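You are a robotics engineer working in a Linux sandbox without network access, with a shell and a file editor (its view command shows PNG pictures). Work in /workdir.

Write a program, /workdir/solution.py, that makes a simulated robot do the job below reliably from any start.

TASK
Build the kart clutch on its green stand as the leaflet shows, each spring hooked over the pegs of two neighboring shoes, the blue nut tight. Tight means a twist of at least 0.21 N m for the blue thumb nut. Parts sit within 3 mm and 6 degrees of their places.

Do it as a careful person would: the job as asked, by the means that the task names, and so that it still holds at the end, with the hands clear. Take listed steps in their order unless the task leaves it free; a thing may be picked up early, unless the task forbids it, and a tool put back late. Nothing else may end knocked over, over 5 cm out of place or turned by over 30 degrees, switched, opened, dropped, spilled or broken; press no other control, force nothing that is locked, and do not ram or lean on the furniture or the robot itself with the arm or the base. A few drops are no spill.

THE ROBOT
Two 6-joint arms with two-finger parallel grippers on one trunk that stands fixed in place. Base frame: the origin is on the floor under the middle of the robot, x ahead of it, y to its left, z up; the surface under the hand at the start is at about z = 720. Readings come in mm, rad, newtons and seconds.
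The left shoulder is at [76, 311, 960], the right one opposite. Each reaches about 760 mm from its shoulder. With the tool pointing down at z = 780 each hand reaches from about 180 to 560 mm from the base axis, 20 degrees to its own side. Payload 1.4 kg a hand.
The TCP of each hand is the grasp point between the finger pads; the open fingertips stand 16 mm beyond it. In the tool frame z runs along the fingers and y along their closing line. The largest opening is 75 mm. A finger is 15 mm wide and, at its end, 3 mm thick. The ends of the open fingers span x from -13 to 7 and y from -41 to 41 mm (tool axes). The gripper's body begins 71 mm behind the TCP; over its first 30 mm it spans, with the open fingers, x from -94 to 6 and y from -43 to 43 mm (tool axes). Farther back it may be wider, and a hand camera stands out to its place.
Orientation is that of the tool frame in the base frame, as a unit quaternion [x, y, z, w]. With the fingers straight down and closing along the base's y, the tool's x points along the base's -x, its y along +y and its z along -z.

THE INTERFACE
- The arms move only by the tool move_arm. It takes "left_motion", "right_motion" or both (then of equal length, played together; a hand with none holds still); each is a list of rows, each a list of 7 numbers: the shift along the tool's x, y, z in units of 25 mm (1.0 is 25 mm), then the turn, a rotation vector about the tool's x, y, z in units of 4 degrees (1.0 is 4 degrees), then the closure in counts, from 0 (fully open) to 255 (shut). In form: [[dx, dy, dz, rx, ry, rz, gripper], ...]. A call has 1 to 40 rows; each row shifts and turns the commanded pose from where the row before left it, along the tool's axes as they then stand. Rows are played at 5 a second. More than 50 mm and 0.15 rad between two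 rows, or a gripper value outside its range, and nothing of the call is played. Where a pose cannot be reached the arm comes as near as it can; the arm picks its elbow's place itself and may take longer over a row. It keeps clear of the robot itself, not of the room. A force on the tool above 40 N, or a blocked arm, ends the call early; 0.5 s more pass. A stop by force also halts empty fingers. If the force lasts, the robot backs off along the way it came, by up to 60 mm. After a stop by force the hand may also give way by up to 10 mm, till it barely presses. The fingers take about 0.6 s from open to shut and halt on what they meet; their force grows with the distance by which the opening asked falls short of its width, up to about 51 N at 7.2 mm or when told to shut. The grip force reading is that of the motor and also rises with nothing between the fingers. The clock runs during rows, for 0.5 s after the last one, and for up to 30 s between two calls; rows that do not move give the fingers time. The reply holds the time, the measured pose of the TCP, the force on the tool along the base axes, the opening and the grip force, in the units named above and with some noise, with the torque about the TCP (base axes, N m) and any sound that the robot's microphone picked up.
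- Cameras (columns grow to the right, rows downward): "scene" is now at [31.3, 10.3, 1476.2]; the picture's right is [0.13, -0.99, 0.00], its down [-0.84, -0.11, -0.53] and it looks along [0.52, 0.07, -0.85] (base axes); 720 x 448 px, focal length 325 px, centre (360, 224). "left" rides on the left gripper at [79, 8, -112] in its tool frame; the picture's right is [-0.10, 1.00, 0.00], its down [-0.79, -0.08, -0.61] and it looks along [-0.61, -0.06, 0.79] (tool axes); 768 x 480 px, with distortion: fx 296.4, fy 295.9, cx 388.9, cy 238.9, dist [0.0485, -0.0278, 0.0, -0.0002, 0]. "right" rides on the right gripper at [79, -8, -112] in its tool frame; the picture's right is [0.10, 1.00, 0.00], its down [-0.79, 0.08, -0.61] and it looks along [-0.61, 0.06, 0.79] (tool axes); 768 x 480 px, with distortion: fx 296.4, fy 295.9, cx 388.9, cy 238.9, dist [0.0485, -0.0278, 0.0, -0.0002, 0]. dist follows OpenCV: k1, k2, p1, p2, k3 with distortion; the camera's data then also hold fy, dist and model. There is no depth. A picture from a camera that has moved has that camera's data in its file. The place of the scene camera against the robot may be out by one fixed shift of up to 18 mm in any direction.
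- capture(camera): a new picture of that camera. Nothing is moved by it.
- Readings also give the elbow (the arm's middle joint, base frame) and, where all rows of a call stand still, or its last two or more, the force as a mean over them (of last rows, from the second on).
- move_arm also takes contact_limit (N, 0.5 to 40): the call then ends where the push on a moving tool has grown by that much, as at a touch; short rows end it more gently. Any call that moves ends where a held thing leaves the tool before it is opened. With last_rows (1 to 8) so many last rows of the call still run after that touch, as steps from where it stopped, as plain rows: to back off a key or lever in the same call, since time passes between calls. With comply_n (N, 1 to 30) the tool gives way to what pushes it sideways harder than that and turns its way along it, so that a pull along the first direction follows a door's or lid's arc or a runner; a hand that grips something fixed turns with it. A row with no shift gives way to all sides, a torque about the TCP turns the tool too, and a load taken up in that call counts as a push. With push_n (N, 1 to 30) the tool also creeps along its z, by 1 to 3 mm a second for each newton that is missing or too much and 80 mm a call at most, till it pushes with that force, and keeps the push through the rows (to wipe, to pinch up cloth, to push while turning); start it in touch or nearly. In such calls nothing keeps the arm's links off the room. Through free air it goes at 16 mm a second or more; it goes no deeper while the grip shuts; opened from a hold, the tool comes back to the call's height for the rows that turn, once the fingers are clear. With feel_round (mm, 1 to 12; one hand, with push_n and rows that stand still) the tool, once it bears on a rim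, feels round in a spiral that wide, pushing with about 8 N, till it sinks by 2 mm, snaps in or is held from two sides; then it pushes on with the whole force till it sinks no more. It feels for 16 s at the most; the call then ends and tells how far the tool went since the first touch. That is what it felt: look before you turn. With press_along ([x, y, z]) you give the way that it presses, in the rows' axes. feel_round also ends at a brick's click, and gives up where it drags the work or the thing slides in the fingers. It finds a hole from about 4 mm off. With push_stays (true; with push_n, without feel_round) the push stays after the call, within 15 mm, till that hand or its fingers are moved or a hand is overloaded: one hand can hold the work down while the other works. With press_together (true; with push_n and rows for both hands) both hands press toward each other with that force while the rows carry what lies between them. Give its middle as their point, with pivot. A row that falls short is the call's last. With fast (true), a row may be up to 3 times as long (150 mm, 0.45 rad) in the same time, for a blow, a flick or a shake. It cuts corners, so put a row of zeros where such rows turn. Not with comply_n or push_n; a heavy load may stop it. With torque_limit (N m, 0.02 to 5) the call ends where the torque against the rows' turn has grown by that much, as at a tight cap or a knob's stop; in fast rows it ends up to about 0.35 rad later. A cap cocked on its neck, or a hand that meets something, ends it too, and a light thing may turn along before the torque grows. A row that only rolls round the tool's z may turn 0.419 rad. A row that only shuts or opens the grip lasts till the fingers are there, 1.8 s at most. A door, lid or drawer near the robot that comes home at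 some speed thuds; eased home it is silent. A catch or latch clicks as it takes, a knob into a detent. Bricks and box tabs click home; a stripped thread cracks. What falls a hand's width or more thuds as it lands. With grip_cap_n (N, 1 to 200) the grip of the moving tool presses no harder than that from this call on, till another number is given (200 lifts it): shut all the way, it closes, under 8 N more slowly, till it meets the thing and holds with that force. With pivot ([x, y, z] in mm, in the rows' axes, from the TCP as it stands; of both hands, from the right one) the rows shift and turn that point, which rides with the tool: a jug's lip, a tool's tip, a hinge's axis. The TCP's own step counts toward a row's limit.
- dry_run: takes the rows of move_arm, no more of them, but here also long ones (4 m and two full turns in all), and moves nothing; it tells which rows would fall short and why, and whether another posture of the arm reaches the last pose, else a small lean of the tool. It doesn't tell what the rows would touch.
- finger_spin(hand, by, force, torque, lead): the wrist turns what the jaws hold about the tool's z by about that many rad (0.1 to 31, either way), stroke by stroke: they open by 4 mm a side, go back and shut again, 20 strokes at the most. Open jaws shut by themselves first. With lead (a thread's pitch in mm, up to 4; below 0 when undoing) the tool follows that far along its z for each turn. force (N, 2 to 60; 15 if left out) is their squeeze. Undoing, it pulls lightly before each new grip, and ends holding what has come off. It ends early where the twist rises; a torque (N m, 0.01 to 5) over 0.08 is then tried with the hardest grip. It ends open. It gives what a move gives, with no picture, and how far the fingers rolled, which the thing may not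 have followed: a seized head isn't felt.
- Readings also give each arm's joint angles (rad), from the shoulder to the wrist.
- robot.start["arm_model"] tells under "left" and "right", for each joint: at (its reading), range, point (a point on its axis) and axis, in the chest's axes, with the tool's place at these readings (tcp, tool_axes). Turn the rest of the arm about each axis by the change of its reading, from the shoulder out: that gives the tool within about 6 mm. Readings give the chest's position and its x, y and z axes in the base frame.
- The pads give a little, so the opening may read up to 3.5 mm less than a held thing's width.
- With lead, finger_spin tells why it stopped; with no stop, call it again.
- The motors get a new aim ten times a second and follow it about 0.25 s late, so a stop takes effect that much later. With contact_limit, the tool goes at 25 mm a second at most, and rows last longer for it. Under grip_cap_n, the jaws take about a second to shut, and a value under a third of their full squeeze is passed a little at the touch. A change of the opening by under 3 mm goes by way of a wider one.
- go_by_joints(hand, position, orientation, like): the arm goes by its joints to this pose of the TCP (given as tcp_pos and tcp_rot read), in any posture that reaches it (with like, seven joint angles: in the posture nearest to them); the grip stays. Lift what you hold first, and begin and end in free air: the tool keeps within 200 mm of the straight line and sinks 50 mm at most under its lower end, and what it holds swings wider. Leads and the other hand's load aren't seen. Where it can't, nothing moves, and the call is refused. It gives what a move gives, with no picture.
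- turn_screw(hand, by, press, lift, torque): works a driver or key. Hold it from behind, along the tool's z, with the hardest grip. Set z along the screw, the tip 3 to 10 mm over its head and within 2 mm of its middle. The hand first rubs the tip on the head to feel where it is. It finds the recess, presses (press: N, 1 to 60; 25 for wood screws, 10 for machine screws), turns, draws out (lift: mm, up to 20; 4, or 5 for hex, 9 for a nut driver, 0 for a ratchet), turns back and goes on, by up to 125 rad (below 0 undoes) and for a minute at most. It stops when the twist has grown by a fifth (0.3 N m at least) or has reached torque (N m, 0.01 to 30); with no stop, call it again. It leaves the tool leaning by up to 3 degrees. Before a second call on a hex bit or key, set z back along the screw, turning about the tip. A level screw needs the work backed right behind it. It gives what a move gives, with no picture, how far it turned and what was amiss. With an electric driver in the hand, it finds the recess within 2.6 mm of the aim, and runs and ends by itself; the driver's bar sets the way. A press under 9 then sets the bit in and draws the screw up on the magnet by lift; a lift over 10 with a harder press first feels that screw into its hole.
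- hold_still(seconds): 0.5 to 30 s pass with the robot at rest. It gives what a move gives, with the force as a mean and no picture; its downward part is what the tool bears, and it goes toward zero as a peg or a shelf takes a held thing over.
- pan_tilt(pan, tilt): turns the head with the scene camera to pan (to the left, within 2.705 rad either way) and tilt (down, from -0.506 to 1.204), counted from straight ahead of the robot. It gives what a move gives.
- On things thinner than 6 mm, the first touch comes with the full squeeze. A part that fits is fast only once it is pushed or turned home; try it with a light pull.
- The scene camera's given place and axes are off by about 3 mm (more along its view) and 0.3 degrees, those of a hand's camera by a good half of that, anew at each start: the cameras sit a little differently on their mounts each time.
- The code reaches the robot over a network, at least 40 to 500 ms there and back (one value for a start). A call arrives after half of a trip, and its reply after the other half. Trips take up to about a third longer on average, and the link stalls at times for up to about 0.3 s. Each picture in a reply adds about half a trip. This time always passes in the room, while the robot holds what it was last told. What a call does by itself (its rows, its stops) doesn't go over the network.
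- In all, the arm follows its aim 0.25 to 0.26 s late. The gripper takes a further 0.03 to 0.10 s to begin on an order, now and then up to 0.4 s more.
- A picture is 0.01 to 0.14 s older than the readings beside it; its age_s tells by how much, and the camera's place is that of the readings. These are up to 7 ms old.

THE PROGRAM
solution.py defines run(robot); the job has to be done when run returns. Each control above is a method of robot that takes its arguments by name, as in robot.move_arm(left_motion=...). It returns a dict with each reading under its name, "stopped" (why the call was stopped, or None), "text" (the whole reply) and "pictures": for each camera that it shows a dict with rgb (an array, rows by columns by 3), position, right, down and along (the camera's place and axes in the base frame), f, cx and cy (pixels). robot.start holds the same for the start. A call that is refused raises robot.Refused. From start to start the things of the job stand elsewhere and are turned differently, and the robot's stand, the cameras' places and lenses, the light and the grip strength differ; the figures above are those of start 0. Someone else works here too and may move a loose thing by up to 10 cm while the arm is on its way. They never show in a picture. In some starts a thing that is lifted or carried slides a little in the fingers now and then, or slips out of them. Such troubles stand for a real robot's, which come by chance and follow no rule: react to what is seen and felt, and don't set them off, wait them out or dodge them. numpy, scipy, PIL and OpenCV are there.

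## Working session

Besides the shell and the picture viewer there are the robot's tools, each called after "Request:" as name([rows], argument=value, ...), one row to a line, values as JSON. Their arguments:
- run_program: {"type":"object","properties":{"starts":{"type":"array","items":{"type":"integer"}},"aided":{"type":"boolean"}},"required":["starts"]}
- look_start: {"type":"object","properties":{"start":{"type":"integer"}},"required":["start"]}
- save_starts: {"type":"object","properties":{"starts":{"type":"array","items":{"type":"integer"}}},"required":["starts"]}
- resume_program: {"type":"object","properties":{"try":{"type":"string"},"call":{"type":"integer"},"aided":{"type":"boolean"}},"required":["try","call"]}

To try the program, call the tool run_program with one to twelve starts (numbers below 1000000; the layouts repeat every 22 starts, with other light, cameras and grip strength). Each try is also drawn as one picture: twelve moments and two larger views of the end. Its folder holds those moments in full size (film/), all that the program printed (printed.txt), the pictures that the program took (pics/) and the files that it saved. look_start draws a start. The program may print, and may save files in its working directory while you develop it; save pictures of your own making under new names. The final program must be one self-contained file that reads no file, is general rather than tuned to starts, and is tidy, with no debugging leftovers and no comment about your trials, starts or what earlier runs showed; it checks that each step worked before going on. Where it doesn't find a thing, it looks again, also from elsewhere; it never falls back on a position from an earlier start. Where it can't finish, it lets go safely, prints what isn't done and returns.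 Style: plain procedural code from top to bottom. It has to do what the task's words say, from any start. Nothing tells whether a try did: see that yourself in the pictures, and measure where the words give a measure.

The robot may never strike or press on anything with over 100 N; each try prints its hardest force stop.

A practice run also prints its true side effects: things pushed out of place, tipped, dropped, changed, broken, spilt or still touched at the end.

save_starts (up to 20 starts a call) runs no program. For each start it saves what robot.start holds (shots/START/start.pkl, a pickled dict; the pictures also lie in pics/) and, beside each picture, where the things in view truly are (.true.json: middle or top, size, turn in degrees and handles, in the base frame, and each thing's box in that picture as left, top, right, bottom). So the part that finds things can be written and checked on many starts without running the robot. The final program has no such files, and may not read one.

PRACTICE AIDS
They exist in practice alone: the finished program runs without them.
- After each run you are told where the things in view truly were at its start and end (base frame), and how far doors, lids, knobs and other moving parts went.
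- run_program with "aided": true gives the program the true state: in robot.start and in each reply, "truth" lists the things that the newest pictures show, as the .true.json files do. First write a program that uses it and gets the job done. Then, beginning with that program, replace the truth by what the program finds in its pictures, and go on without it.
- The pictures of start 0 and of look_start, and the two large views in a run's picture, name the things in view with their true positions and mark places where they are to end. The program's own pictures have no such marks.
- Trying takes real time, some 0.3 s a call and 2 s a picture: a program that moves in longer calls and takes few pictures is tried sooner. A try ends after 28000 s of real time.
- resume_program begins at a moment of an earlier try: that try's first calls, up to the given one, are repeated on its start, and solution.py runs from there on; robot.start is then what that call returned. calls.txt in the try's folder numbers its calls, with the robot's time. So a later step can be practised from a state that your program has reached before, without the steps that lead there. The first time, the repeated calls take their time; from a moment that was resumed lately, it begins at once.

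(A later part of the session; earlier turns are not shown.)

```bash
cd /workdir; cat src/kin.py src/cal.py
```

```text
import itertools
import math
from types import SimpleNamespace

import numpy as np
import cv2
from scipy.spatial import ConvexHull
from scipy.spatial.distance import cdist
from scipy.spatial.transform import Rotation

SIDE = {"left": 1.0, "right": -1.0}
LIMITS = np.array([[-2.583, 3.019], [-1.535, 2.059], [0.035, 3.054], [-1.535, 1.535], [0.035, 3.106], [-2.059, 2.059]])
UP = np.array([0.0, 0.0, 1.0])


def unit(v):
    v = np.asarray(v, float)
    return v / np.linalg.norm(v)


def rot(v):
    return cv2.Rodrigues(np.asarray(v, float))[0]


def rotvec(R):
    return Rotation.from_matrix(R).as_rotvec()


def pose(R=None, p=(0, 0, 0)):
    T = np.eye(4)
    if R is not None:
        T[:3, :3] = R
    T[:3, 3] = p
    return T


def inv(T):
    return pose(T[:3, :3].T, -T[:3, :3].T @ T[:3, 3])


def apply(T, pts):
    return np.asarray(pts, float) @ T[:3, :3].T + T[:3, 3]


def shifted(T, by):
    return pose(T[:3, :3], T[:3, 3] + by)


def heading(v):
    return math.atan2(v[1], v[0])


def wrap(a):
    return (a + math.pi) % (2 * math.pi) - math.pi


def geometry(hand):
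    s = SIDE[hand]
    points = np.array([[60, 300 * s, 960], [80, 300 * s, 960], [80, 300 * s, 1224], [20, 300 * s, 1469], [20, 300 * s, 1543], [20, 300 * s, 1543]], float)
    axes = np.array([[0, 0, -s], [0, 1, 0], [0, 1, 0], [0, 1, 0], [-s, 0, 0], [0, 1, 0]], float)
    tool = pose(np.array([[1, 0, 0], [0, 0, s], [0, -s, 0]], float).T, [64, 133.7 * s, 1543])
    return points, axes, tool


def chain(hand, q):
    points, axes, tool = geometry(hand)
    T = np.eye(4)
    P, A = [], []
    for p, a, angle in zip(points, axes, q):
        P.append(apply(T, p))
        A.append(T[:3, :3] @ a)
        R = rot(a * angle)
        T = T @ pose(R, p - R @ p)
    return T @ tool, np.array(P), np.array(A)


def fk(hand, q):
    return chain(hand, q)[0]


def ik(hand, T):
    """Joint angles (elbow up) for a tool pose, or None."""
    s = SIDE[hand]
    w = T[:3, 3] - 44 * T[:3, 0] - 166.3 * T[:3, 2] - [60, 300 * s, 960]
    az = math.atan2(w[1], w[0])
    R = rot([0, 0, -az]) @ T[:3, :3]
    z = R[:, 2]
    q5 = math.acos(np.clip(-s * z[1], -1, 1))
    pitch = math.atan2(z[0], z[2]) % (2 * math.pi)
    r = math.hypot(w[0], w[1]) - 20 - 74 * math.sin(pitch)
    h = w[2] - 74 * math.cos(pitch)
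    fore, bend = math.hypot(60, 245), math.atan2(60, 245)
    c = (r * r + h * h - 264 ** 2 - fore ** 2) / (2 * 264 * fore)
    if abs(c) > 1:
        return None
    e = math.acos(c)
    q2 = math.atan2(r, h) - math.atan2(fore * math.sin(e), 264 + fore * math.cos(e))
    q3 = e + bend
    x = rot([s * q5, 0, 0]) @ rot([0, -pitch, 0]) @ R[:, 0]
    return np.array([-s * az, q2, q3, wrap(pitch - q2 - q3), q5, math.atan2(-x[2], x[0])])


def margin(q):
    if q is None:
        return -1.0
    return min(np.min(q - LIMITS[:, 0]), np.min(LIMITS[:, 1] - q), q[2] - 0.42, q[1] + 0.47)


def tool_axes(azimuth, tilt=0.0, roll=0.0):
    """Fingers down, leaning by tilt toward azimuth, camera at the back, then rolled about the fingers."""
    return rot([0, 0, azimuth]) @ rot([0, -tilt, 0]) @ np.diag([-1.0, 1.0, -1.0]) @ rot([0, 0, roll])


def joints(reply, hand):
    return np.delete(np.array(reply[hand + "_joint angles"], float), 2)


def read_pose(reply, hand):
    return pose(Rotation.from_quat(reply[hand + "_tcp_rot"]).as_matrix(), reply[hand + "_tcp_pos"])


def camera_pose(pic):
    R = np.array([pic["right"], pic["down"], pic["along"]], float).T
    u, _, vt = np.linalg.svd(R)
    return pose(u @ vt, pic["position"])
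TABLE = 720.0
W = SimpleNamespace()

# Per arm: joint offsets, arm mount (shift, tilt), camera mount, sag under load, backlash, wrist play.
MODEL_MEAN = np.r_[np.zeros(6), 0, 0, 0, 0, -0.01, np.zeros(6), 9e-4, 4e-4, 3e-3, 3e-3, 2.3e-3, 9e-4, 5e-4, 9e-4, 1.2e-3, 1.3e-3, 3e-3, 2e-3, 2e-3]
MODEL_SIGMA = np.r_[.04, .03, .03, .04, .05, .08, 3, 3, 3, .008, .015, 0.4, 0.4, 0.5, .003, .003, .003, 4e-4, 6e-4, 2e-3, 3e-3, np.full(6, 6e-4), np.full(3, 1.2e-3)]
NM = len(MODEL_MEAN)
JOINT_SCATTER = np.array([1.4, 0.8, 0.8, 1.2, 1.5, 1.5]) * 1e-3


def skew(v):
    v = np.asarray(v, float)
    out = np.zeros(v.shape[:-1] + (3, 3))
    out[..., 2, 1], out[..., 0, 2], out[..., 1, 0] = v[..., 0], v[..., 1], v[..., 2]
    return out - np.swapaxes(out, -1, -2)


def gravity_torque(hand, q):
    T, P, A = chain(hand, q)
    masses = [(1, (P[1] + P[2]) / 2, 1.4), (2, (P[2] + P[3]) / 2, 1.0), (3, (P[3] + P[4]) / 2, 0.5), (5, T[:3, 3] - 110 * T[:3, 2] - 40 * T[:3, 0], 1.0)]
    torque = np.zeros(6)
    for last, c, m in masses:
        arm = c - P[:last + 1]
        torque[:last + 1] += 9.81e-3 * m * (arm[:, 0] * A[:last + 1, 1] - arm[:, 1] * A[:last + 1, 0])
    return torque


def joint_terms(hand, q, slack):
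    """How the model's parameters add to the motor angles."""
    g = gravity_torque(hand, q)
    B = np.zeros((6, NM))
    B[:, :6] = np.eye(6)
    B[1:5, 17:21] = np.diag(g[1:5])
    B[:, 21:27] = -np.diag(slack)
    B[3:, 27:] = np.diag(np.tanh(g[3:] / 0.15))
    return B


def arm_mount(hand):
    m = W.model[hand]
    root = np.array([60, 300 * SIDE[hand], 960])
    R = rot([m[9], m[10], 0])
    return pose(R, root + m[6:9] - R @ root)


def camera_mount(hand):
    m = W.model[hand]
    return W.mount[hand] @ pose(rot(m[14:17]), m[11:14])


def true_tool(hand, q, slack=np.zeros(6)):
    return arm_mount(hand) @ fk(hand, q + joint_terms(hand, q, slack) @ W.model[hand])


def motor_angles(hand, T):
    link = ik(hand, inv(arm_mount(hand)) @ T)
    return None if link is None else link - joint_terms(hand, link - W.model[hand][:6], np.zeros(6)) @ W.model[hand]


def model_camera(shot):
    """The camera's pose by the arm model, with its derivatives by the parameters and by the joints."""
    hand = shot.hand
    B = joint_terms(hand, shot.q, shot.slack)
    T, P, A = chain(hand, shot.q + B @ W.model[hand] + shot.scatter)
    M = arm_mount(hand)
    C = M @ T @ camera_mount(hand)
    P, A = apply(M, P), A @ M[:3, :3].T
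    J = np.vstack([np.cross(A, C[:3, 3] - P).T, A.T])
    D = J @ B
    D[:3, 6:9] = np.eye(3)
    D[:3, 9:11] = -skew(C[:3, 3] - P[0])[:, :2]
    D[3:5, 9:11] = np.eye(2)
    D[:3, 11:14] = D[3:, 14:17] = C[:3, :3]
    return C, D, J


def lens(pic):
    return np.array([[pic["f"], 0, pic["cx"]], [0, pic.get("fy", pic["f"]), pic["cy"]], [0, 0, 1.0]]), np.array(pic.get("dist", np.zeros(5)), float)


def pixels(shot, x):
    """Pixels of points given in the camera's frame."""
    u = x[..., :2] / np.maximum(x[..., 2:], 1e-3)
    r2 = np.minimum((u ** 2).sum(-1, keepdims=True), 2.6)
    u = u * (1 + shot.dist[0] * r2 + shot.dist[1] * r2 ** 2)
    return u * shot.K[[0, 1], [0, 1]] + shot.K[:2, 2]


def project(shot, pts):
    return pixels(shot, apply(inv(shot.C), pts))


def rays(shot, uv):
    d = (np.asarray(uv, float) - shot.K[:2, 2]) / shot.K[[0, 1], [0, 1]]
    u = d
    for _ in range(5):
        r2 = np.minimum((u ** 2).sum(-1, keepdims=True), 2.6)
        u = d / (1 + shot.dist[0] * r2 + shot.dist[1] * r2 ** 2)
    return np.concatenate([u, np.ones_like(u[..., :1])], -1)


def on_plane(C, d, z):
    w = d @ C[:3, :3].T
    return C[:3, 3] + w * (z - C[2, 3]) / np.minimum(w[..., 2:], -1e-6)


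def sample(image, uv):
    flat = uv.reshape(-1, 2).astype(np.float32)
    n = len(flat)
    grid = np.resize(flat, (-(-n // 1000) * 1000, 2)).reshape(-1, 1000, 2)
    out = cv2.remap(image, grid, None, cv2.INTER_LINEAR, borderMode=cv2.BORDER_REPLICATE)
    return out.reshape((-1,) + image.shape[2:])[:n].reshape(uv.shape[:-1] + image.shape[2:])


def grain_features(shot):
    """SIFT features of the bench's grain, found in a top-down copy of the picture."""
    xs, ys = np.meshgrid(np.arange(190.0, 720), np.arange(-600.0, 660))
    x = apply(inv(shot.C), np.stack([xs, ys, np.full(xs.shape, TABLE)], -1))
    uv = pixels(shot, x)
    ok = (np.linalg.norm(x[..., :2], axis=-1) < 1.55 * x[..., 2]) & (np.linalg.norm(x, axis=-1) < 540)
    ok &= (uv > 3).all(-1) & (uv < [764, 476]).all(-1) & ~((uv[..., 1] > 182) & (abs(uv[..., 0] - 389) < 255))
    if ok.sum() < 5000:
        return None
    left, top, w, h = cv2.boundingRect(ok.astype(np.uint8))
    uv, ok = uv[top:top + h, left:left + w], ok[top:top + h, left:left + w]
    rgb = np.log(sample(shot.rgb.astype(np.float32), uv) + 5)
    soft = cv2.GaussianBlur(rgb, (0, 0), 1.5)
    wood = abs(soft[..., 0] - soft[..., 2] - np.median((soft[..., 0] - soft[..., 2])[ok])) < 0.17
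    wood &= soft[..., 1] > np.median(soft[..., 1][ok]) - 0.45
    mask = cv2.erode((ok & wood).astype(np.uint8), np.ones((9, 9), np.uint8))
    grey = rgb.mean(-1)
    detail = cv2.GaussianBlur(grey, (0, 0), 0.8) - cv2.GaussianBlur(grey, (0, 0), 5)
    points, codes = cv2.SIFT_create(1500, contrastThreshold=0.015).detectAndCompute(np.clip(detail * 1000 + 128, 0, 255).astype(np.uint8), mask)
    if len(points) < 20:
        return None
    xy = np.array([k.pt for k in points]) + [190 + left, -600 + top]
    return xy, codes, rays(shot, project(shot, np.c_[xy, np.full(len(xy), TABLE)]))


def grain_matches(shots):
    features = [grain_features(s) for s in shots]
    matches = []
    for i, j in itertools.combinations(range(len(shots)), 2):
        if features[i] is None or features[j] is None:
            continue
        (xa, ca, ra), (xb, cb, rb) = features[i], features[j]
        gap = (ca ** 2).sum(1)[:, None] + (cb ** 2).sum(1) - 2 * ca @ cb.T
        gap[cdist(xa, xb) > 80] = 1e9
        best = gap.argmin(1)
        two = np.partition(gap, 1, axis=1)
        a = np.flatnonzero((two[:, 0] < 0.6 * two[:, 1]) & (two[:, 1] < 1e8))
        if len(a) < 14:
            continue
        H, inliers = cv2.findHomography(xa[a], xb[best[a]], cv2.RANSAC, 1.2)
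        if H is not None and inliers.sum() >= 14:
            a = a[inliers.ravel() > 0]
            matches.append((i, j, ra[a], rb[best[a]]))
    return matches


def table_points(C, d):
    """Where rays meet the bench, how that changes with the camera's pose, and a pixel's size there."""
    X = on_plane(C, d, TABLE)
    w = X - C[:3, 3]
    slide = np.eye(3)[:2] - (w[:, :2] / w[:, 2:])[:, :, None] * UP
    return X[:, :2], np.concatenate([slide, -slide @ skew(w)], 2), (w ** 2).sum(1) / (C[2, 3] - TABLE) / 296


def calibrate(shots):
    """Fits both arm models so that all pictures agree on the bench's grain. Tells how many pictures took part."""
    matches = grain_matches(shots)
    n = len(shots)
    x = mean = np.r_[W.model["left"], W.model["right"], np.zeros(6 * n)]
    weight = np.r_[MODEL_SIGMA, MODEL_SIGMA, np.tile(JOINT_SCATTER, n)] ** -2.0
    for step in range(22):
        A = np.zeros((6 * n, len(x)))
        for i, s in enumerate(shots):
            s.C, D, J = model_camera(s)
            first = 0 if s.hand == "left" else NM
            A[6 * i:6 * i + 6, first:first + NM] = D
            A[6 * i:6 * i + 6, 2 * NM + 6 * i:2 * NM + 6 * i + 6] = J
        H, g = np.zeros((6 * n, 6 * n)), np.zeros(6 * n)
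        agree = np.zeros(n)
        for i, j, a, b in matches:
            Xa, Ja, sa = table_points(shots[i].C, a)
            Xb, Jb, sb = table_points(shots[j].C, b)
            size = np.hypot(sa, sb) / 1.4
            r = (Xa - Xb) / size[:, None]
            miss = np.linalg.norm(r, axis=1)
            w = min(1, 40 / len(a)) / 0.4 ** 2 / (1 + (miss / max(0.6, 30 * 0.65 ** step)) ** 2) ** 2
            J = np.concatenate([Ja, -Jb], 2) / size[:, None, None]
            at = np.r_[6 * i:6 * i + 6, 6 * j:6 * j + 6]
            H[np.ix_(at, at)] += np.einsum("n,nak,nal->kl", w, J, J)
            g[at] += np.einsum("n,nak,na->k", w, J, r)
            agree[[i, j]] += (miss < 0.8).sum()
        info = A.T @ H @ A + np.diag(weight)
        x = x - np.linalg.solve(info, A.T @ g + weight * (x - mean))
        W.model = {"left": x[:NM], "right": x[NM:2 * NM]}
        for i, s in enumerate(shots):
            s.scatter = x[2 * NM + 6 * i:2 * NM + 6 * i + 6]
    cov = np.linalg.inv(info)
    W.model_cov = {"left": cov[:NM, :NM], "right": cov[NM:2 * NM, NM:2 * NM]}
    return {hand: sum(s.hand == hand and a > 25 for s, a in zip(shots, agree)) for hand in SIDE}
```

```bash
cd /workdir; cat src/shape.py src/hand.py src/see.py
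```

```text
def arc(radius, at=(0, 0), span=180):
    a = np.radians(np.linspace(-span, span, max(14, round(radius * span / 40)), endpoint=span < 180))
    return radius * np.c_[np.cos(a), np.sin(a)] + at


def oblong(length, width, at=(0, 0)):
    return np.array([[1, -1], [1, 1], [-1, 1], [-1, -1]]) * [length / 2, width / 2] + at


def dee(radius, flat):
    """A circle with a flat toward +x."""
    return -arc(radius, span=180 - math.degrees(math.acos(flat / radius)))


def cog(tip, root, teeth):
    a = (np.repeat(np.arange(teeth), 4) + np.tile([-0.36, -0.07, 0.07, 0.36], teeth)) * 2 * math.pi / teeth
    return np.c_[np.cos(a), np.sin(a)] * np.tile([root, tip, tip, root], teeth)[:, None]


def prism(outline, low, high, hole=False, frame=None):
    return SimpleNamespace(outline=outline[::-1] if hole else outline, low=low, high=high, hole=hole, frame=frame)


def prism_edges(p):
    """Points on a prism's edges: place, direction, the normals of the two faces, and whether it shows only as an outline."""
    rows = []
    step = np.roll(p.outline, -1, 0) - p.outline
    along = np.c_[step / np.linalg.norm(step, axis=1)[:, None], np.zeros(len(step))]
    out = np.cross(along, UP)
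    height = p.high - p.low
    for i, corner in enumerate(p.outline):
        n = max(1, round(np.linalg.norm(step[i]) / 1.5))
        for k in range(n):
            xy = corner + step[i] * (k + 0.5) / n
            rows.append([*xy, p.high, *along[i], *out[i], *UP, 0])
            rows.append([*xy, p.low, *along[i], *out[i], *-UP, 0])
        n = round(height / 2)
        for k in range(n if n > 1 else 0):
            rows.append([*corner, p.low + height * (k + 0.5) / n, *UP, *out[i - 1], *out[i], out[i] @ out[i - 1] > 0.8])
    rows = np.array(rows)
    if p.frame is not None:
        rows[:, :12] = (rows[:, :12].reshape(-1, 3) @ p.frame[:3, :3].T).reshape(-1, 12)
        rows[:, :3] += p.frame[:3, 3]
    return rows


def solid(*prisms):
    """A part made of prisms: its edges and a map of its heights, at four cells to the millimetre."""
    edges = [prism_edges(p) for p in prisms]
    rows = np.vstack(edges)
    half = math.ceil(abs(rows[:, :2]).max()) + 2
    relief = np.zeros((8 * half, 8 * half), np.float32)
    for p in prisms:
        if p.frame is None:
            cv2.fillPoly(relief, [np.round((p.outline + half) * 64).astype(np.int32)], p.low if p.hole else p.high, shift=4)
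    j, i = np.nonzero(relief[::16, ::16])
    cloud = np.vstack([rows[rows[:, 2] > 0, :3], np.c_[4 * i - half, 4 * j - half, relief[16 * j, 16 * i]]])
    cloud = cloud[np.unique(np.round(cloud / 2.5), axis=0, return_index=True)[1]]
    return SimpleNamespace(cloud=cloud, points=rows[:, :3], along=rows[:, 3:6], faces=rows[:, 6:12].reshape(-1, 2, 3), smooth=rows[:, 12] > 0, relief=relief, half=half,
                           height=rows[:, 2].max(), radius=np.linalg.norm(rows[:, :2], axis=1).max(), prisms=prisms, owner=np.repeat(np.arange(len(edges)), [len(e) for e in edges]))


def ring(outer, inner, high):
    return prism(arc(outer), 0, high), prism(arc(inner), 0, high, hole=True)


def turn(angle, p=(0, 0, 0)):
    return pose(rot(UP * angle), p)


LUG = 35.5
PEG = np.array([4.65, 13.85])
POCKET = np.array([-8.0, 12.3])
EYE = 18.75
QUARTERS = [k * math.pi / 2 for k in range(4)]
SHAPES = {
    "stand": solid(prism(oblong(130, 130), 0, 8), prism(arc(19.9), 8, 24), prism(dee(9.5, 7.6), 24, 90), prism(arc(4.6), 90, 104.7)),
    "board": solid(prism(oblong(124, 196), 0, 4), prism(oblong(28, 196, (-48, 0)), 4, 16), prism(oblong(13, 196), 4, 11.3), prism(oblong(15, 60, (48, 0)), 4, 12)),
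    "spacer": solid(*ring(14.8, 10.2, 8)),
    "plate": solid(prism(arc(48), 0, 4.8), prism(arc(13.6), 4.8, 17.6), prism(dee(9.7, 7.9), 0, 17.6, hole=True),
                   *[prism(oblong(8.8, 4.6, (LUG, 0)) @ rot(UP * a)[:2, :2].T, 4.8, 18) for a in QUARTERS]),
    "shoe": solid(prism(np.vstack([arc(48.1, (-LUG, 0), 41.1), arc(22.5, (-LUG, 0), 41.1)[::-1]]), 0, 16), prism(oblong(10.7, 6.7), 0, 16, hole=True),
                  prism(arc(4.85, POCKET), 0, 16, hole=True), prism(arc(1.35, PEG), 16, 23.5), prism(arc(1.35, PEG * [1, -1]), 16, 23.5)),
    "weight": solid(prism(arc(4.4), 0, 25)),
    "spring": solid(prism(arc(3.55), -11.8, 11.8, frame=pose(rot([0, math.pi / 2, 0]), [0, 0, 3.7])),
                    *[prism(arc(r, (x, 0)), 3.5, 3.9, hole=r < 3) for x in (-EYE, EYE) for r in (4, 2.5)]),
    "bush": solid(*ring(12.35, 9.7, 40)),
    "guard": solid(prism(arc(46), 0, 1.3), prism(arc(16.3), 1.3, 10.3), prism(arc(13.2), 0, 10.3, hole=True)),
    "drum": solid(prism(arc(53), 0, 35), prism(cog(21, 15.5, 12), 43, 50), prism(arc(13.5), 0, 50, hole=True)),
    "washer": solid(*ring(14.7, 5.5, 2.8)),
    "nut": solid(*ring(15.9, 5.1, 12)),
}
def slab(*levels):
    """Corners of a convex piece, from rectangles given as (z, x0, x1, y0, y1)."""
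    return np.array([[x, y, z] for z, x0, x1, y0, y1 in levels for x in (x0, x1) for y in (y0, y1)], float)


TIP = np.array([0.0, 0.0, 16.0])
FINGER = [slab((16, -6.5, 6.5, 0, 3), (-16, -35, 7.5, 0, 8)), slab((-16, -35, 7.5, 0, 8), (-42, -60, 8, 0, 21), (-53, -86, 8, 0, 26), (-70, -92, 8, 0, 26))]
FINGER_OUTLINE = np.array([[-31.1, 0, -20], [-21.1, 0, -3], [-5.5, 0, 16], [6, 0, 16], [6, 2.75, 16], [7.5, 4.15, 1], [7.5, 6.6, -13], [7.5, 13.75, -30]]) + [0, 37.9, 0]
BODY = [slab((-61, -92, 8, -40, 40), (-101, -94, 8, -43, 43)), slab((-100, -80, -8, -36, 36), (-200, -80, -8, -36, 36)), slab((-108, 0, 86, -21, 21), (-136, 0, 86, -21, 21))]
FACES = [np.unique(ConvexHull(piece).equations.round(6), axis=0) for piece in FINGER + BODY]


def gripper_corners(opening):
    fingers = [(piece + [0, opening / 2, 0]) * [1, side, 1] for side in (1, -1) for piece in FINGER]
    return fingers + BODY


def clearance(T, opening, cloud):
    """About how far the gripper at a pose stays from the bench and from a cloud of points."""
    gap = apply(T, np.vstack(gripper_corners(opening)))[:, 2].min() - TABLE
    p = apply(inv(T), cloud)
    p[:, 1] = abs(p[:, 1])
    for k, faces in enumerate(FACES):
        offsets = faces[:, 3] - (faces[:, 1] * opening / 2 if k < len(FINGER) else 0)
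        gap = (p @ faces[:, :3].T + offsets).max(1).min(initial=gap)
    return gap
def thing(kind, T):
    return SimpleNamespace(kind=kind, shape=SHAPES[kind], T=T)


def hidden(points, eye, things):
    """Which points have one of the things between them and the eye."""
    blocked = np.zeros(len(points), bool)
    for other in things:
        shape, to_part = other.shape, inv(other.T)
        p, e = apply(to_part, points), apply(to_part, eye)
        d = (e - p) / np.linalg.norm(e - p, axis=1)[:, None] + 1e-9
        ends = (np.array([[-shape.half, -shape.half, 0], [shape.half, shape.half, shape.height]])[:, None] - p) / d
        near, far = np.maximum(ends.min(0).max(1), 0.6), ends.max(0).min(1)
        at = np.flatnonzero((far > near) & ~blocked)
        t = near[at, None] + (far - near)[at, None] * np.linspace(0, 1, 48) ** 1.5
        x = p[at, None] + t[..., None] * d[at, None]
        cell = np.clip(np.round((x[..., :2] + shape.half) * 4).astype(int), 0, 8 * shape.half - 1)
        blocked[at] = ((x[..., 2] > 0) & (x[..., 2] < shape.relief[cell[..., 1], cell[..., 0]])).any(1)
    return blocked


def free_view(shot):
    """Where the picture is not covered by the hand's own gripper."""
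    mask = np.zeros(shot.rgb.shape[:2], np.uint8)
    mask[3:-3, 3:-3] = 1
    if shot.hand in SIDE:
        to_camera = inv(camera_mount(shot.hand))
        for piece in gripper_corners(shot.opening)[:-2]:
            uv = pixels(shot, apply(to_camera, piece))
            cv2.fillConvexPoly(mask, cv2.convexHull(np.round(uv).astype(np.int32)), 0)
    return cv2.erode(mask, np.ones((7, 7), np.uint8))


def prepare(shot):
    rgb = shot.rgb.astype(np.float32)
    shot.soft = cv2.GaussianBlur(np.sqrt(rgb / np.median(rgb[:200]) + 0.05), (0, 0), 0.7)
    shot.free = free_view(shot)
    return shot


def visible_edges(shot, group, others=()):
    """Places and directions of those edge points of a group of things that the picture should show."""
    eye = shot.C[:3, 3]
    found = []
    for part in group:
        shape = part.shape
        facing = np.einsum("nfk,nk->nf", shape.faces, apply(inv(part.T), eye) - shape.points) > 0
        at = np.flatnonzero(np.where(shape.smooth, facing[:, 0] != facing[:, 1], facing.any(1)))
        points = apply(part.T, shape.points[at])
        uv = np.round(project(shot, points)).astype(int)
        ok = shot.free[np.clip(uv[:, 1], 0, shot.free.shape[0] - 1), np.clip(uv[:, 0], 0, shot.free.shape[1] - 1)] > 0
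        at = at[ok]
        lifted = shape.points[at] + 0.4 * shape.faces[at, 0] + 0.4 * shape.faces[at, 1] * [1, 1, 0] + 0.2 * UP
        at = at[~hidden(apply(part.T, lifted), eye, list(group) + list(others))]
        found.append(np.c_[apply(part.T, shape.points[at]), shape.along[at] @ part.T[:3, :3].T, at])
    found = np.vstack(found)
    return found[:, :3], found[:, 3:6], found[:, 6].astype(int)


def edge_offsets(shot, points, along, spread):
    """For each edge point: how far across it the picture has an edge, how clear that is, and the way across."""
    uv = project(shot, points)
    run = project(shot, points + along) - uv
    run /= np.linalg.norm(run, axis=1)[:, None] + 1e-9
    across = run[:, ::-1] * [1, -1]
    steps = np.arange(-2.5 * spread - 1, 2.5 * spread + 1.01, 0.5)
    line = uv[:, None] + steps[:, None] * across[:, None]
    profile = sum(sample(shot.soft, line + k * run[:, None]) for k in (-1, 0, 1)) / 3
    slope = np.linalg.norm(profile[:, 2:] - profile[:, :-2], axis=-1)
    a, b, c = slope[:, :-2], slope[:, 1:-1], slope[:, 2:]
    offset = steps[2:-2] + 0.25 * (c - a) / np.maximum(2 * b - a - c, 1e-9)
    clear = np.where((b >= a) & (b > c), b ** 2 / (b ** 2 + 0.03 ** 2), 0)
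    best = np.argmax(clear * np.sqrt(b) * np.exp(-0.5 * (steps[2:-2] / spread) ** 2), axis=1)[:, None]
    clear = np.take_along_axis(clear, best, 1)[:, 0]
    return np.where(clear > 0, np.take_along_axis(offset, best, 1)[:, 0], 0), clear, across


def align(shot, edges, frame, sigma, spread):
    """Finds the rigid motion that lays edge points onto the picture's edges. sigma: how far they may shift and turn in the frame.
    Returns the motion and the share of the points that agree."""
    x, move = np.zeros(6), np.eye(4)
    prior = np.asarray(sigma, float) ** -2
    for step in range(12):
        if step % 4 == 0:
            points, along = edges(move)
        if len(points) < 12:
            return move, 0.0
        now = apply(move, points)
        reach = max(0.8, spread * 0.78 ** step)
        offset, clear, across = edge_offsets(shot, now, along @ move[:3, :3].T, reach)
        uv = project(shot, now)
        slope = np.stack([((project(shot, now + 0.1 * axis) - uv) * across).sum(1) * 10 for axis in frame[:3, :3].T], 1)
        J = np.c_[slope, np.cross(apply(inv(frame), now) - x[:3], slope)]
        w = clear / (1 + (offset / reach) ** 2) ** 2 * min(1, 100 / len(points)) / 0.5 ** 2
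        x = x + np.linalg.solve(J.T @ (J * w[:, None]) + np.diag(prior), J.T @ (w * offset) - prior * x)
        move = frame @ pose(rot(x[3:]), x[:3]) @ inv(frame)
    return move, float(np.mean(clear * np.exp(-0.5 * (offset / 0.9) ** 2)))


def fit(shot, group, frame, sigma, others=(), spread=3.0):
    """Aligns a rigid group of things with the picture."""
    def edges(move):
        points, along, _ = visible_edges(shot, [thing(part.kind, move @ part.T) for part in group], others)
        return apply(inv(move), points), along @ move[:3, :3]

    return align(shot, edges, frame, sigma, spread)


def measure_mount(shots):
    """How a hand's camera sits on its mount, from where the open fingers show in its pictures."""
    hand = shots[0].hand
    view = prepare(SimpleNamespace(**{**vars(shots[0]), "rgb": np.median([s.rgb for s in shots], 0), "C": W.mount[hand]}))
    points = np.vstack([a + (b - a) * np.linspace(0.2, 0.8, 6)[:, None] for a, b in zip(FINGER_OUTLINE, FINGER_OUTLINE[1:])])
    along = np.repeat([unit(d) for d in np.diff(FINGER_OUTLINE, axis=0)], 6, 0)
    both = [np.vstack([v, v * [1, -1, 1]]) for v in (points, along)]
    move, agree = align(view, lambda move: both, W.mount[hand], [1.6, 1.6, 2.5, 0.003, 0.003, 0.003], 7.0)
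    error = inv(W.mount[hand]) @ inv(move) @ W.mount[hand]
    say("mount", hand, error[:3, 3], agree)  #D
    if agree > 0.5:
        W.model[hand][11:17] = np.r_[error[:3, 3], rotvec(error[:3, :3])]


def search(shot, part, radius, poses, others=()):
    """Tries each of the poses at all level shifts within a radius. Returns the best."""
    centre = apply(part.T, [0, 0, 0.6 * part.shape.height])
    cell = max(0.6, np.linalg.norm(centre - shot.C[:3, 3]) / shot.K[0, 0] * 1.2)
    r = math.ceil(radius / cell)
    n = r + math.ceil((part.shape.radius + 1.5 * part.shape.height) / cell)
    xs, ys = np.meshgrid(np.arange(-n, n + 1) * cell, np.arange(-n, n + 1) * cell)
    uv = project(shot, centre + np.stack([xs, ys, 0 * xs], -1))
    flat, free = sample(shot.soft, uv), sample(shot.free, uv)
    gx, gy = cv2.Sobel(flat, -1, 1, 0) / 8, cv2.Sobel(flat, -1, 0, 1) / 8
    maps = []
    for a in np.arange(12) * math.pi / 12:
        across = ((gy * math.cos(a) - gx * math.sin(a)) ** 2).sum(-1)
        lengthwise = ((gx * math.cos(a) + gy * math.sin(a)) ** 2).sum(-1)
        strength = (across - lengthwise) / (across + 4 * lengthwise + 0.03 ** 2)
        maps.append(cv2.GaussianBlur(np.where(free > 0, np.maximum(strength, 0), 0.2).astype(np.float32), (0, 0), 0.7))
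    best = (-1.0, part.T)
    for T in poses:
        points, along, _ = visible_edges(shot, [thing(part.kind, T)], others)
        keep = slice(None, None, max(1, len(points) // 150))
        a, b = (on_plane(shot.C, apply(inv(shot.C), p[keep]), centre[2])[:, :2] for p in (points, points + along))
        bins = np.round(np.arctan2(*(b - a).T[::-1]) * 12 / math.pi).astype(int) % 12
        total = np.zeros((2 * r + 1, 2 * r + 1), np.float32)
        for k, (i, j) in zip(bins, np.clip(np.round((a - centre[:2]) / cell).astype(int) + n - r, 0, 2 * (n - r))):
            total += maps[k][j:j + 2 * r + 1, i:i + 2 * r + 1]
        _, score, _, at = cv2.minMaxLoc(total / (len(a) + 5))
        if score > best[0]:
            best = (score, pose(None, np.r_[(np.array(at) - r) * cell, 0]) @ T)
    return best[1]
```

```bash
cd /workdir; cat src/find.py src/mot.py src/know.py src/dbg.py
```

```text
def kind(count, colour, spot, period, mass):
    return SimpleNamespace(count=count, colour=colour, spot=spot, period=math.radians(period), mass=mass)


# spot: radius of the coloured patch, radius beyond which that colour ends, and the patch's height. period: the turn after which it looks alike.
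KINDS = {
    "stand": kind(1, "green", (62, 95, 8), 360, 0),
    "board": kind(1, "brown", (60, 120, 10), 360, 0),
    "drum": kind(1, "dark", (50, 64, 25), 30, 0.6),
    "plate": kind(1, "grey", (45, 52, 5), 360, 0.3),
    "guard": kind(1, "brass", (43, 50, 2), 0, 0.08),
    "nut": kind(1, "blue", (14, 22, 10), 0, 0.03),
    "bush": kind(1, "bronze", (12, 30, 22), 0, 0.06),
    "spring": kind(4, "red", (6, 26, 15), 180, 0.005),
    "washer": kind(1, "steel", (14, 18, 14), 0, 0.015),
    "shoe": kind(4, "grey", (25, 38, 15), 360, 0.12),
    "spacer": kind(1, "dark", (15, 20, 6), 0, 0.02),
    "weight": kind(4, "brass", (6, 16, 12), 0, 0.014),
}


def ramp(x, zero, one):
    return np.clip((x - zero) / (one - zero), 0, 1)


def colour_maps(rgb, seen):
    """How much each pixel has of each colour, judged against the bench's wood."""
    warm = seen & (rgb[..., 0] > 1.35 * rgb[..., 2])
    logs = np.log(rgb / np.median(rgb[warm], 0) + 0.1) - math.log(1.1)
    light, red, blue = logs[..., 1], logs[..., 0] - logs[..., 1], logs[..., 2] - logs[..., 1]
    maps = {
        "wood": ramp(abs(blue), 0.14, 0.1) * ramp(abs(red), 0.2, 0.15) * ramp(light, -0.95, -0.8),
        "green": ramp(red, -0.22, -0.34) * ramp(blue, 0.6, 0.4),
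        "brown": ramp(red, 0.04, 0.08) * ramp(light, -0.2, -0.4) * ramp(blue, -0.2, -0.12),
        "dark": ramp(light, -0.55, -0.9) * ramp(abs(red), 0.18, 0.1) * ramp(blue, -0.35, -0.2),
        "grey": ramp(blue, 0.08, 0.17) * ramp(blue, 0.7, 0.5) * ramp(light, -1.3, -1.1) * ramp(red, -0.34, -0.22),
        "steel": ramp(blue, 0.08, 0.17) * ramp(light, -0.8, -0.5) * ramp(red, -0.34, -0.22),
        "brass": ramp(blue, -0.1, -0.25) * ramp(red, 0.34, 0.24),
        "blue": ramp(blue, 0.55, 0.9),
        "bronze": ramp(red, 0.22, 0.32) * ramp(blue, -0.15, -0.35),
        "red": ramp(red, 0.25, 0.5) * ramp(blue, -0.35, -0.15),
    }
    return {name: (m * seen).astype(np.float32) for name, m in maps.items()}


def disc(radius):
    n = math.ceil(radius)
    return (np.hypot(*np.mgrid[-n:n + 1, -n:n + 1]) <= radius).astype(np.uint8)


def spot(shot, wanted, built):
    """Rough places of things by their colours, the large ones first. wanted: how many of each kind. built: things to leave out."""
    cell = 2.5
    grid = np.stack(np.meshgrid(np.arange(60, 960, cell), np.arange(-800, 860, cell), [TABLE + 10], indexing="ij"), -1)[:, :, 0]
    uv = project(shot, grid)
    maps = colour_maps(sample(shot.rgb.astype(np.float32), uv), sample(shot.free, uv) > 0)
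    wood = cv2.morphologyEx((maps["wood"] > 0.5).astype(np.uint8), cv2.MORPH_OPEN, disc(4))
    labels = cv2.connectedComponents(wood)[1]
    wood = (labels == 1 + np.bincount(labels.ravel())[1:].argmax()).astype(np.uint8)
    bench = cv2.morphologyEx(wood, cv2.MORPH_CLOSE, disc(75 / cell), borderValue=0)
    inland = grid[cv2.erode(bench, disc(65 / cell), borderValue=0) > 0]
    bench[np.hypot(grid[..., 0] - 60, abs(grid[..., 1]) - 300) > 790] = 0
    found = []
    for name, sort in KINDS.items():
        inner, outer, height = sort.spot
        for _ in range(wanted.get(name, 0)):
            for part in built + found:
                if part.kind != "board":
                    outline = part.shape.points[part.shape.points[:, 2] > 9 * (part.kind == "stand")]
                    outline = on_plane(shot.C, apply(inv(shot.C) @ part.T, outline * ([1.2, 1.2, 1] if part.kind != "spring" else 0.5)), TABLE + 10)
                    cv2.fillConvexPoly(bench, cv2.convexHull(np.round((outline - grid[0, 0])[:, 1::-1] / cell).astype(np.int32)), 0)
            patch = maps[sort.colour] * bench
            within, beyond = disc(inner / cell), disc(outer / cell + 3) - np.pad(disc(outer / cell), 3)
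            score = cv2.filter2D(patch, -1, within / within.sum()) - 0.6 * cv2.filter2D(maps[sort.colour], -1, beyond / beyond.sum())
            if name == "spacer":
                score = 1.5 * score - cv2.blur(patch, (3, 3))
            best = np.unravel_index(score.argmax(), score.shape)
            if score[best] < 0.2:
                break
            centre = grid[best]
            for _ in range(3):
                near = np.linalg.norm(grid - centre, axis=-1) < outer
                centre = np.average(grid[near], 0, patch[near] + 1e-6)
            for colour in (sort.colour,) if name in ("stand", "board", "weight") else ("grey", "steel", "dark", sort.colour):
                maps[colour][near] = 0
            found.append(thing(name, turn(0, on_plane(shot.C, apply(inv(shot.C), centre), TABLE + height) - height * UP)))
            found[-1].score = score[best]  #D
    return found, inland
FRICTION = np.array([5.0, 18, 17, 13, 11, 13]) * 1e-3
STIFFNESS = np.array([80.0, 80, 80, 10, 10, 10])
SURVEY = [(300, 480, 930, -5, 0, 0), (480, 470, 930, 30, -20, 0), (450, 350, 900, 15, 70, 0), (520, 280, 930, 35, 0, 10), (320, 290, 920, -5, -60, 0),
          (400, 150, 900, 5, -90, -10), (500, 80, 930, 30, 10, 0), (300, 60, 920, -5, 30, 10), (380, 100, 880, 20, 80, 0)]
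PARK = (220, 560, 960, 0, 0, 0)


class Setback(Exception):
    """A step did not work out; the job looks again and has another go."""


def counts(opening):
    return float(np.clip(255 * (1 - opening / 75), 0, 255))


def read_joints(reply, hand):
    """The motor angles, sharpened by the finer readings of the tool and the elbow."""
    q = joints(reply, hand)
    T, P, A = chain(hand, q)
    seen = read_pose(reply, hand)
    elbow = np.cross(A, P[2] - P).T * [1, 1, 0, 0, 0, 0]
    J = np.vstack([np.eye(6) / 7e-4, np.cross(A, T[:3, 3] - P).T / 0.1, A.T / 1e-3, elbow / 0.1])
    r = np.r_[np.zeros(6), (seen[:3, 3] - T[:3, 3]) / 0.1, rotvec(seen[:3, :3] @ T[:3, :3].T) / 1e-3, (reply[hand + "_elbow"] - P[2]) / 0.1]
    return q + np.linalg.lstsq(J, r, rcond=None)[0]


def follow(arm, q):
    """Keeps track of the side of its backlash on which each joint rests."""
    arm.slack = np.clip(arm.slack + (q - arm.q) / 2e-3, -1, 1)
    arm.q = q


def note(reply):
    for hand, arm in W.arm.items():
        follow(arm, read_joints(reply, hand))
        arm.opening = reply[hand + "_opening"]
    W.reply = reply
    return reply


def tool(hand):
    return true_tool(hand, W.arm[hand].q, W.arm[hand].slack)


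def row(A, B, grip):
    D = inv(A) @ B
    return (D[:3, 3] / 25).tolist() + (np.degrees(rotvec(D[:3, :3])) / 4).tolist() + [grip]


def play(hand, aims, **options):
    """Commands a list of joint angles, one a row. Tells whether all of them were played."""
    arm = W.arm[hand]
    rows, last = [], ik(hand, arm.aim)
    for q in aims:
        q = np.clip(q, np.maximum(LIMITS[:, 0] + 0.005, [-9, -9, 0.33, -9, -9, -9]), LIMITS[:, 1] - 0.005)
        whole = np.array(row(arm.aim, fk(hand, q), 0))
        n = max(1, math.ceil(np.linalg.norm(whole[:3]) * 25 / 46), math.ceil(np.radians(np.linalg.norm(whole[3:6]) * 4) / 0.138))
        for k in range(1, n + 1):
            T = fk(hand, last + (q - last) * k / n)
            rows.append(row(arm.aim, T, arm.grip))
            arm.aim = T
        last = q
    for first in range(0, len(rows), 40):
        reply = note(W.robot.move_arm(**{hand + "_motion": rows[first:first + 40]}, **options))
        if reply["stopped"] or "out of reach" in reply["text"]:
            say("STOP", hand, reply["stopped"], [v for k, v in reply.items() if "reach" in k])  #D
            arm.aim = fk(hand, arm.q)
            return False
    return True


def lead(hand, path, push):
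    """Aims for a path of motor angles: each joint is led by its friction, in the way that it moves, and by its share of load and push."""
    arm = W.arm[hand]
    aims, at = [], arm.q.copy()
    for q in path:
        moves = abs(q - at) > 1.2e-3
        arm.way = np.where(moves, np.sign(q - at), arm.way)
        at = np.where(moves, q, at)
        T, P, A = chain(hand, q + W.model[hand][:6])
        give = np.cross(A, T[:3, 3] - P)[:, 2] * 1e-3 * (arm.load - push) / STIFFNESS
        aims.append(q + np.where(arm.way > 0, arm.lag[0], -arm.lag[1]) + give)
    return aims


def drive(hand, path, push=0.0, free=True, **options):
    """Follows a path of motor angles. In free air, what is left of the way improves the figures for friction."""
    arm = W.arm[hand]
    start = arm.q
    done = play(hand, lead(hand, path, push), **options)
    if done and free:
        miss = path[-1] - arm.q
        moved = (abs(path[-1] - start) > 0.012) & (abs(miss) < 0.02)
        arm.lag[0] += 0.25 * miss * (moved & (arm.way > 0))
        arm.lag[1] -= 0.25 * miss * (moved & (arm.way < 0))
    return done


def eased(length, angle, step):
    """Shares of a way, row by row, that start and end gently."""
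    n = math.ceil(max(length / step, angle / 0.125) * 1.25) + 1
    speed = np.minimum(1, np.minimum(np.arange(1, n + 1) / 2, np.arange(n, 0, -1) ** 1.5 / 6))
    return np.cumsum(speed) / speed.sum()


def joint_path(hand, a, b, step=44.0):
    T = [fk(hand, a + (b - a) * k / 4) for k in range(5)]
    length = max(np.linalg.norm(q[:3, 3] - p[:3, 3]) for p, q in zip(T, T[1:])) * 4
    angle = max(np.linalg.norm(rotvec(p[:3, :3].T @ q[:3, :3])) for p, q in zip(T, T[1:])) * 4
    return [a + (b - a) * s for s in eased(length, angle, step)]


def angles(hand, T):
    q = motor_angles(hand, T)
    if margin(q) < -0.06:
        raise Setback("out of reach")
    return q


def line(hand, A, B, step):
    """Motor angles along a straight way between two tool poses."""
    shift, spin = B[:3, 3] - A[:3, 3], rotvec(B[:3, :3] @ A[:3, :3].T)
    return [angles(hand, pose(rot(spin * s) @ A[:3, :3], A[:3, 3] + shift * s)) for s in eased(np.linalg.norm(shift), np.linalg.norm(spin), step)]


def move(hand, T, step=20.0, **options):
    return drive(hand, line(hand, tool(hand), T, step), **options)


def settle(hand, T, level=0.5, height=1.0, tries=6):
    """Corrects the pose until the fingertips are within the given distances of where they should be."""
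    arm = W.arm[hand]
    goal, trim = angles(hand, T), np.zeros(6)
    log = []  #D
    for _ in range(tries):
        miss = apply(T, TIP) - apply(tool(hand), TIP)
        log.append("%.1f/%.1f" % (np.linalg.norm(miss[:2]), miss[2]))  #D
        if np.linalg.norm(miss[:2]) < level and abs(miss[2]) < height:
            break
        short = goal + arm.slack * W.model[hand][21:27] - arm.q
        trim = np.where(abs(short) < 1.2e-3, trim, np.where(short * arm.way > 0, trim + np.clip(short, -0.01, 0.01), 0))
        play(hand, [lead(hand, [arm.q + short], 0)[0] + trim])
    say("  settle", *log, apply(T, TIP) - apply(tool(hand), TIP))  #D


def set_grip(hand, opening, **options):
    arm = W.arm[hand]
    arm.grip = counts(opening)
    note(W.robot.move_arm(**{hand + "_motion": [[0.0] * 6 + [arm.grip]]}, **options))


def posture(hand, x, y, z, tilt, roll, lean):
    s = SIDE[hand]
    R = tool_axes(math.atan2(s * (y - 300), x - 60), math.radians(tilt)) @ rot([math.radians(lean) * s, 0, 0]) @ rot([0, 0, math.radians(roll) * s])
    return ik(hand, pose(R, [x, y * s, z]))


def swing(hand, q):
    return drive(hand, joint_path(hand, W.arm[hand].q, q))


def shoot(camera):
    pic = W.robot.capture(camera=camera)["pictures"][camera]
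    K, dist = lens(pic)
    shot = SimpleNamespace(hand=camera, rgb=pic["rgb"], K=K, dist=dist, C=W.head @ camera_pose(pic), given=camera_pose(pic))
    if camera in SIDE:
        arm = W.arm[camera]
        if camera in W.mount:
            follow(arm, ik(camera, shot.given @ inv(W.mount[camera])))
        shot.q, shot.slack, shot.scatter, shot.opening = arm.q, arm.slack, np.zeros(6), arm.opening
        if camera not in W.mount:
            return shot
        shot.C = model_camera(shot)[0]
    return prepare(shot)


def wake(robot):
    W.robot, W.reply, W.mount, W.head, W.things, W.built, W.misses = robot, robot.start, {}, np.eye(4), [], [], []
    W.model = {hand: MODEL_MEAN.copy() for hand in SIDE}
    W.arm = {}
    for hand in SIDE:
        q = read_joints(robot.start, hand)
        W.arm[hand] = SimpleNamespace(q=q, aim=fk(hand, q), slack=np.zeros(6), way=np.ones(6), lag=np.array([FRICTION, FRICTION]),
                                      grip=0.0, opening=75.0, load=0.0, held=None, parked=True)


def survey():
    """Takes pictures of the bench from many postures and calibrates both arms with them."""
    shots = []
    for hand in SIDE:
        swing(hand, posture(hand, *PARK))
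    for hand in SIDE:
        own = []
        for view in SURVEY:
            swing(hand, posture(hand, *view))
            own.append(shoot(hand))
        swing(hand, posture(hand, *PARK))
        mounts = [inv(fk(hand, s.q)) @ s.given for s in own]
        W.mount[hand] = pose(Rotation.from_matrix([m[:3, :3] for m in mounts]).mean().as_matrix(), np.mean([m[:3, 3] for m in mounts], 0))
        measure_mount(own)
        for s in own:
            s.q = ik(hand, s.given @ inv(W.mount[hand]))
            s.C = model_camera(s)[0]
        shots += own
    used = calibrate(shots)
    say("calibrated", used)  #D
    return [prepare(s) for s in shots]
def at_height(xy, z):
    return np.c_[xy, np.full(len(xy), z)]


def middle(part):
    return apply(part.T, [0, 0, part.shape.height / 2])


def upright(part):
    return part.T[2, 2] > 0.9


def neighbours(part, within):
    return [other for other in W.things if other is not part and np.linalg.norm(middle(other)[:2] - middle(part)[:2]) < within + other.shape.radius]


def floors(xy, radius):
    """The heights on which a thing near a place could rest: the bench, the board with its ribs, the stand's base."""
    points = at_height(np.vstack([arc(radius, xy), arc(radius / 2, xy), xy]), TABLE)
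    heights = np.zeros(len(points))
    for base in W.things:
        if base.kind in ("board", "stand"):
            cell = np.clip(np.round((apply(inv(base.T), points)[:, :2] + base.shape.half) * 4).astype(int), 0, 8 * base.shape.half - 1)
            heights = np.maximum(heights, base.shape.relief[cell[:, 1], cell[:, 0]])
    return TABLE + np.unique(heights[heights < 20])


def stances(part, floor, sure):
    """Poses in which a thing may rest at about its place. sure: how it lies is known already."""
    sort, centre = KINDS[part.kind], np.r_[middle(part)[:2], floor]
    step = min(0.26, 4 / part.shape.radius)
    standing = turn(heading(part.T[:, 0]), centre)
    poses = [standing @ turn(a) for a in ([0] if not sort.period else [-step, 0, step] if sure else np.arange(0, sort.period, step))]
    if part.kind in ("weight", "bush"):
        lying = pose(rot([0, math.pi / 2, 0]), [-part.shape.height / 2, 0, part.shape.radius])
        ways = heading(part.T[:, 2]) + np.array([-0.2, 0, 0.2]) if sure else np.arange(0, math.pi, 0.2)
        poses = (poses if upright(part) or not sure else []) + ([turn(a, centre) @ lying for a in ways] if not (sure and upright(part)) else [])
    return poses


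def locate(shot, part, radius, sure=True):
    """Finds a loose thing near its place in a picture. Returns its pose and how well the picture agrees."""
    others = neighbours(part, part.shape.radius + 40)
    best = (part.T, 0.0)
    for floor in floors(middle(part)[:2], radius + 5) if part.shape.radius < 25 else [TABLE]:
        rested = thing(part.kind, stances(part, floor, True)[0])
        T = search(shot, rested, radius, stances(part, floor, sure), others)
        free_turn = 0.1 if KINDS[part.kind].period or T[2, 2] < 0.9 else 1e-4
        move, agree = fit(shot, [thing(part.kind, T)], pose(None, middle(thing(part.kind, T))), [3, 3, 0.6, 1e-3, 1e-3, free_turn], others)
        found = thing(part.kind, move @ T)
        if part.shape.radius < 25 and floor not in floors(middle(found)[:2], 3):
            agree *= 0.7
        if agree > best[1]:
            best = (found.T, agree)
    show(shot, [thing(part.kind, best[0])], others, "%s %.2f" % (part.kind, best[1]))  #D
    return best


def flat_side(shot, part):
    """For each quarter turn of the stand or the plate, how well the picture agrees with the flat of its shaft or bore."""
    scores = []
    for a in QUARTERS:
        trial = thing(part.kind, part.T @ turn(a))
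        points, along, at = visible_edges(shot, [trial])
        top = (part.shape.owner[at] == 2) & (part.shape.points[at, 2] == part.shape.prisms[2].high)
        agree = 0.0
        if top.sum() > 15:
            agree = align(shot, lambda move: (points[top], along[top]), pose(None, points[top].mean(0)), [0.4, 0.4, 0.3, 1e-3, 1e-3, 0.01], 1.2)[1]
        scores.append(agree)
    return np.array(scores)


def best_view(shots, part):
    """The picture that shows a thing whole and largest."""
    def worth(shot):
        uv = np.round(project(shot, at_height(arc(part.shape.radius + 20, middle(part)[:2]), TABLE + 10))).astype(int)
        seen = shot.free[np.clip(uv[:, 1], 0, 479), np.clip(uv[:, 0], 0, 767)].mean()
        offset = shot.C[:3, 3] - middle(part)
        return seen ** 3 * offset[2] / (offset @ offset)

    return max(shots, key=worth)


def first_look(shots, scene):
    """Finds all things in the scene picture, measures them in the hands' pictures, and lines the scene camera up with these."""
    W.things, W.bench = spot(scene, {name: sort.count for name, sort in KINDS.items()}, [])
    pairs = []
    for part in W.things:
        if part.shape.radius > 40 or part.kind in ("nut", "spacer", "bush"):
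            rough = middle(part)[:2]
            T, agree = locate(best_view(shots, part), part, 45, sure=False)
            if agree > 0.35:
                pairs.append((rough, middle(thing(part.kind, T))[:2]))
    A = cv2.estimateAffinePartial2D(*np.float32(pairs).transpose(1, 0, 2).copy(), ransacReprojThreshold=8)[0] if len(pairs) > 2 else None
    if A is not None:
        eye = scene.C[:3, 3]
        target = np.r_[A @ np.r_[eye[:2], 1], TABLE + (eye[2] - TABLE) * math.hypot(*A[:, 0])]
        W.head = turn(heading(A[:, 0]), target) @ pose(None, -eye)
        scene.C = W.head @ scene.C
        say("head", target - eye, math.degrees(heading(A[:, 0])), [round(float(np.linalg.norm(A @ np.r_[a, 1] - b)), 1) for a, b in pairs])  #D
    W.things, W.bench = spot(scene, {name: sort.count for name, sort in KINDS.items()}, [])
    for part in W.things:
        T, agree = locate(best_view(shots, part), part, 30 if part.kind == "board" else 10, sure=False)
        if agree > 0.3:
            part.T = T
import pickle, os, time
np.set_printoptions(precision=2, suppress=True, linewidth=190)
TILES = []
def say(*a): print('%4.0f' % (W.reply['t'] if hasattr(W, 'reply') else 0), *a)
def show(s, group, others=(), label='', size=320):
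    P = visible_edges(s, group, others)[0]
    uv = project(s, P) if len(P) > 3 else project(s, np.array([middle(g) for g in group]))
    c = (uv.min(0) + uv.max(0)) / 2; h = max((uv.max(0) - uv.min(0)).max() / 2 + 10, 25); sc = size / 2 / h
    M = np.array([[sc, 0, size / 2 - sc * c[0]], [0, sc, size / 2 - sc * c[1]]])
    im = cv2.warpAffine(np.asarray(s.rgb, np.uint8), M, (size, size), flags=cv2.INTER_CUBIC); im = (255 * (im / 255.) ** .7).astype(np.uint8)
    for p in (uv @ M[:, :2].T + M[:, 2])[:len(P)]: cv2.circle(im, tuple(np.round(p * 16).astype(int)), 9, (0, 255, 255), -1, cv2.LINE_AA, 4)
    cv2.putText(im, '%d %s' % (len(TILES), label), (3, 14), 0, .5, (255, 0, 255), 1, cv2.LINE_AA); TILES.append(cv2.imencode('.jpg', im[..., ::-1], [1, 90])[1])
def tiles(name, T=None, cols=6):
    t = [cv2.imdecode(x, 1) for x in (TILES if T is None else T)]; t += [0 * t[0]] * (-len(t) % cols)
    cv2.imwrite(name, np.vstack([np.hstack(t[i:i + cols]) for i in range(0, len(t), cols)]))
```

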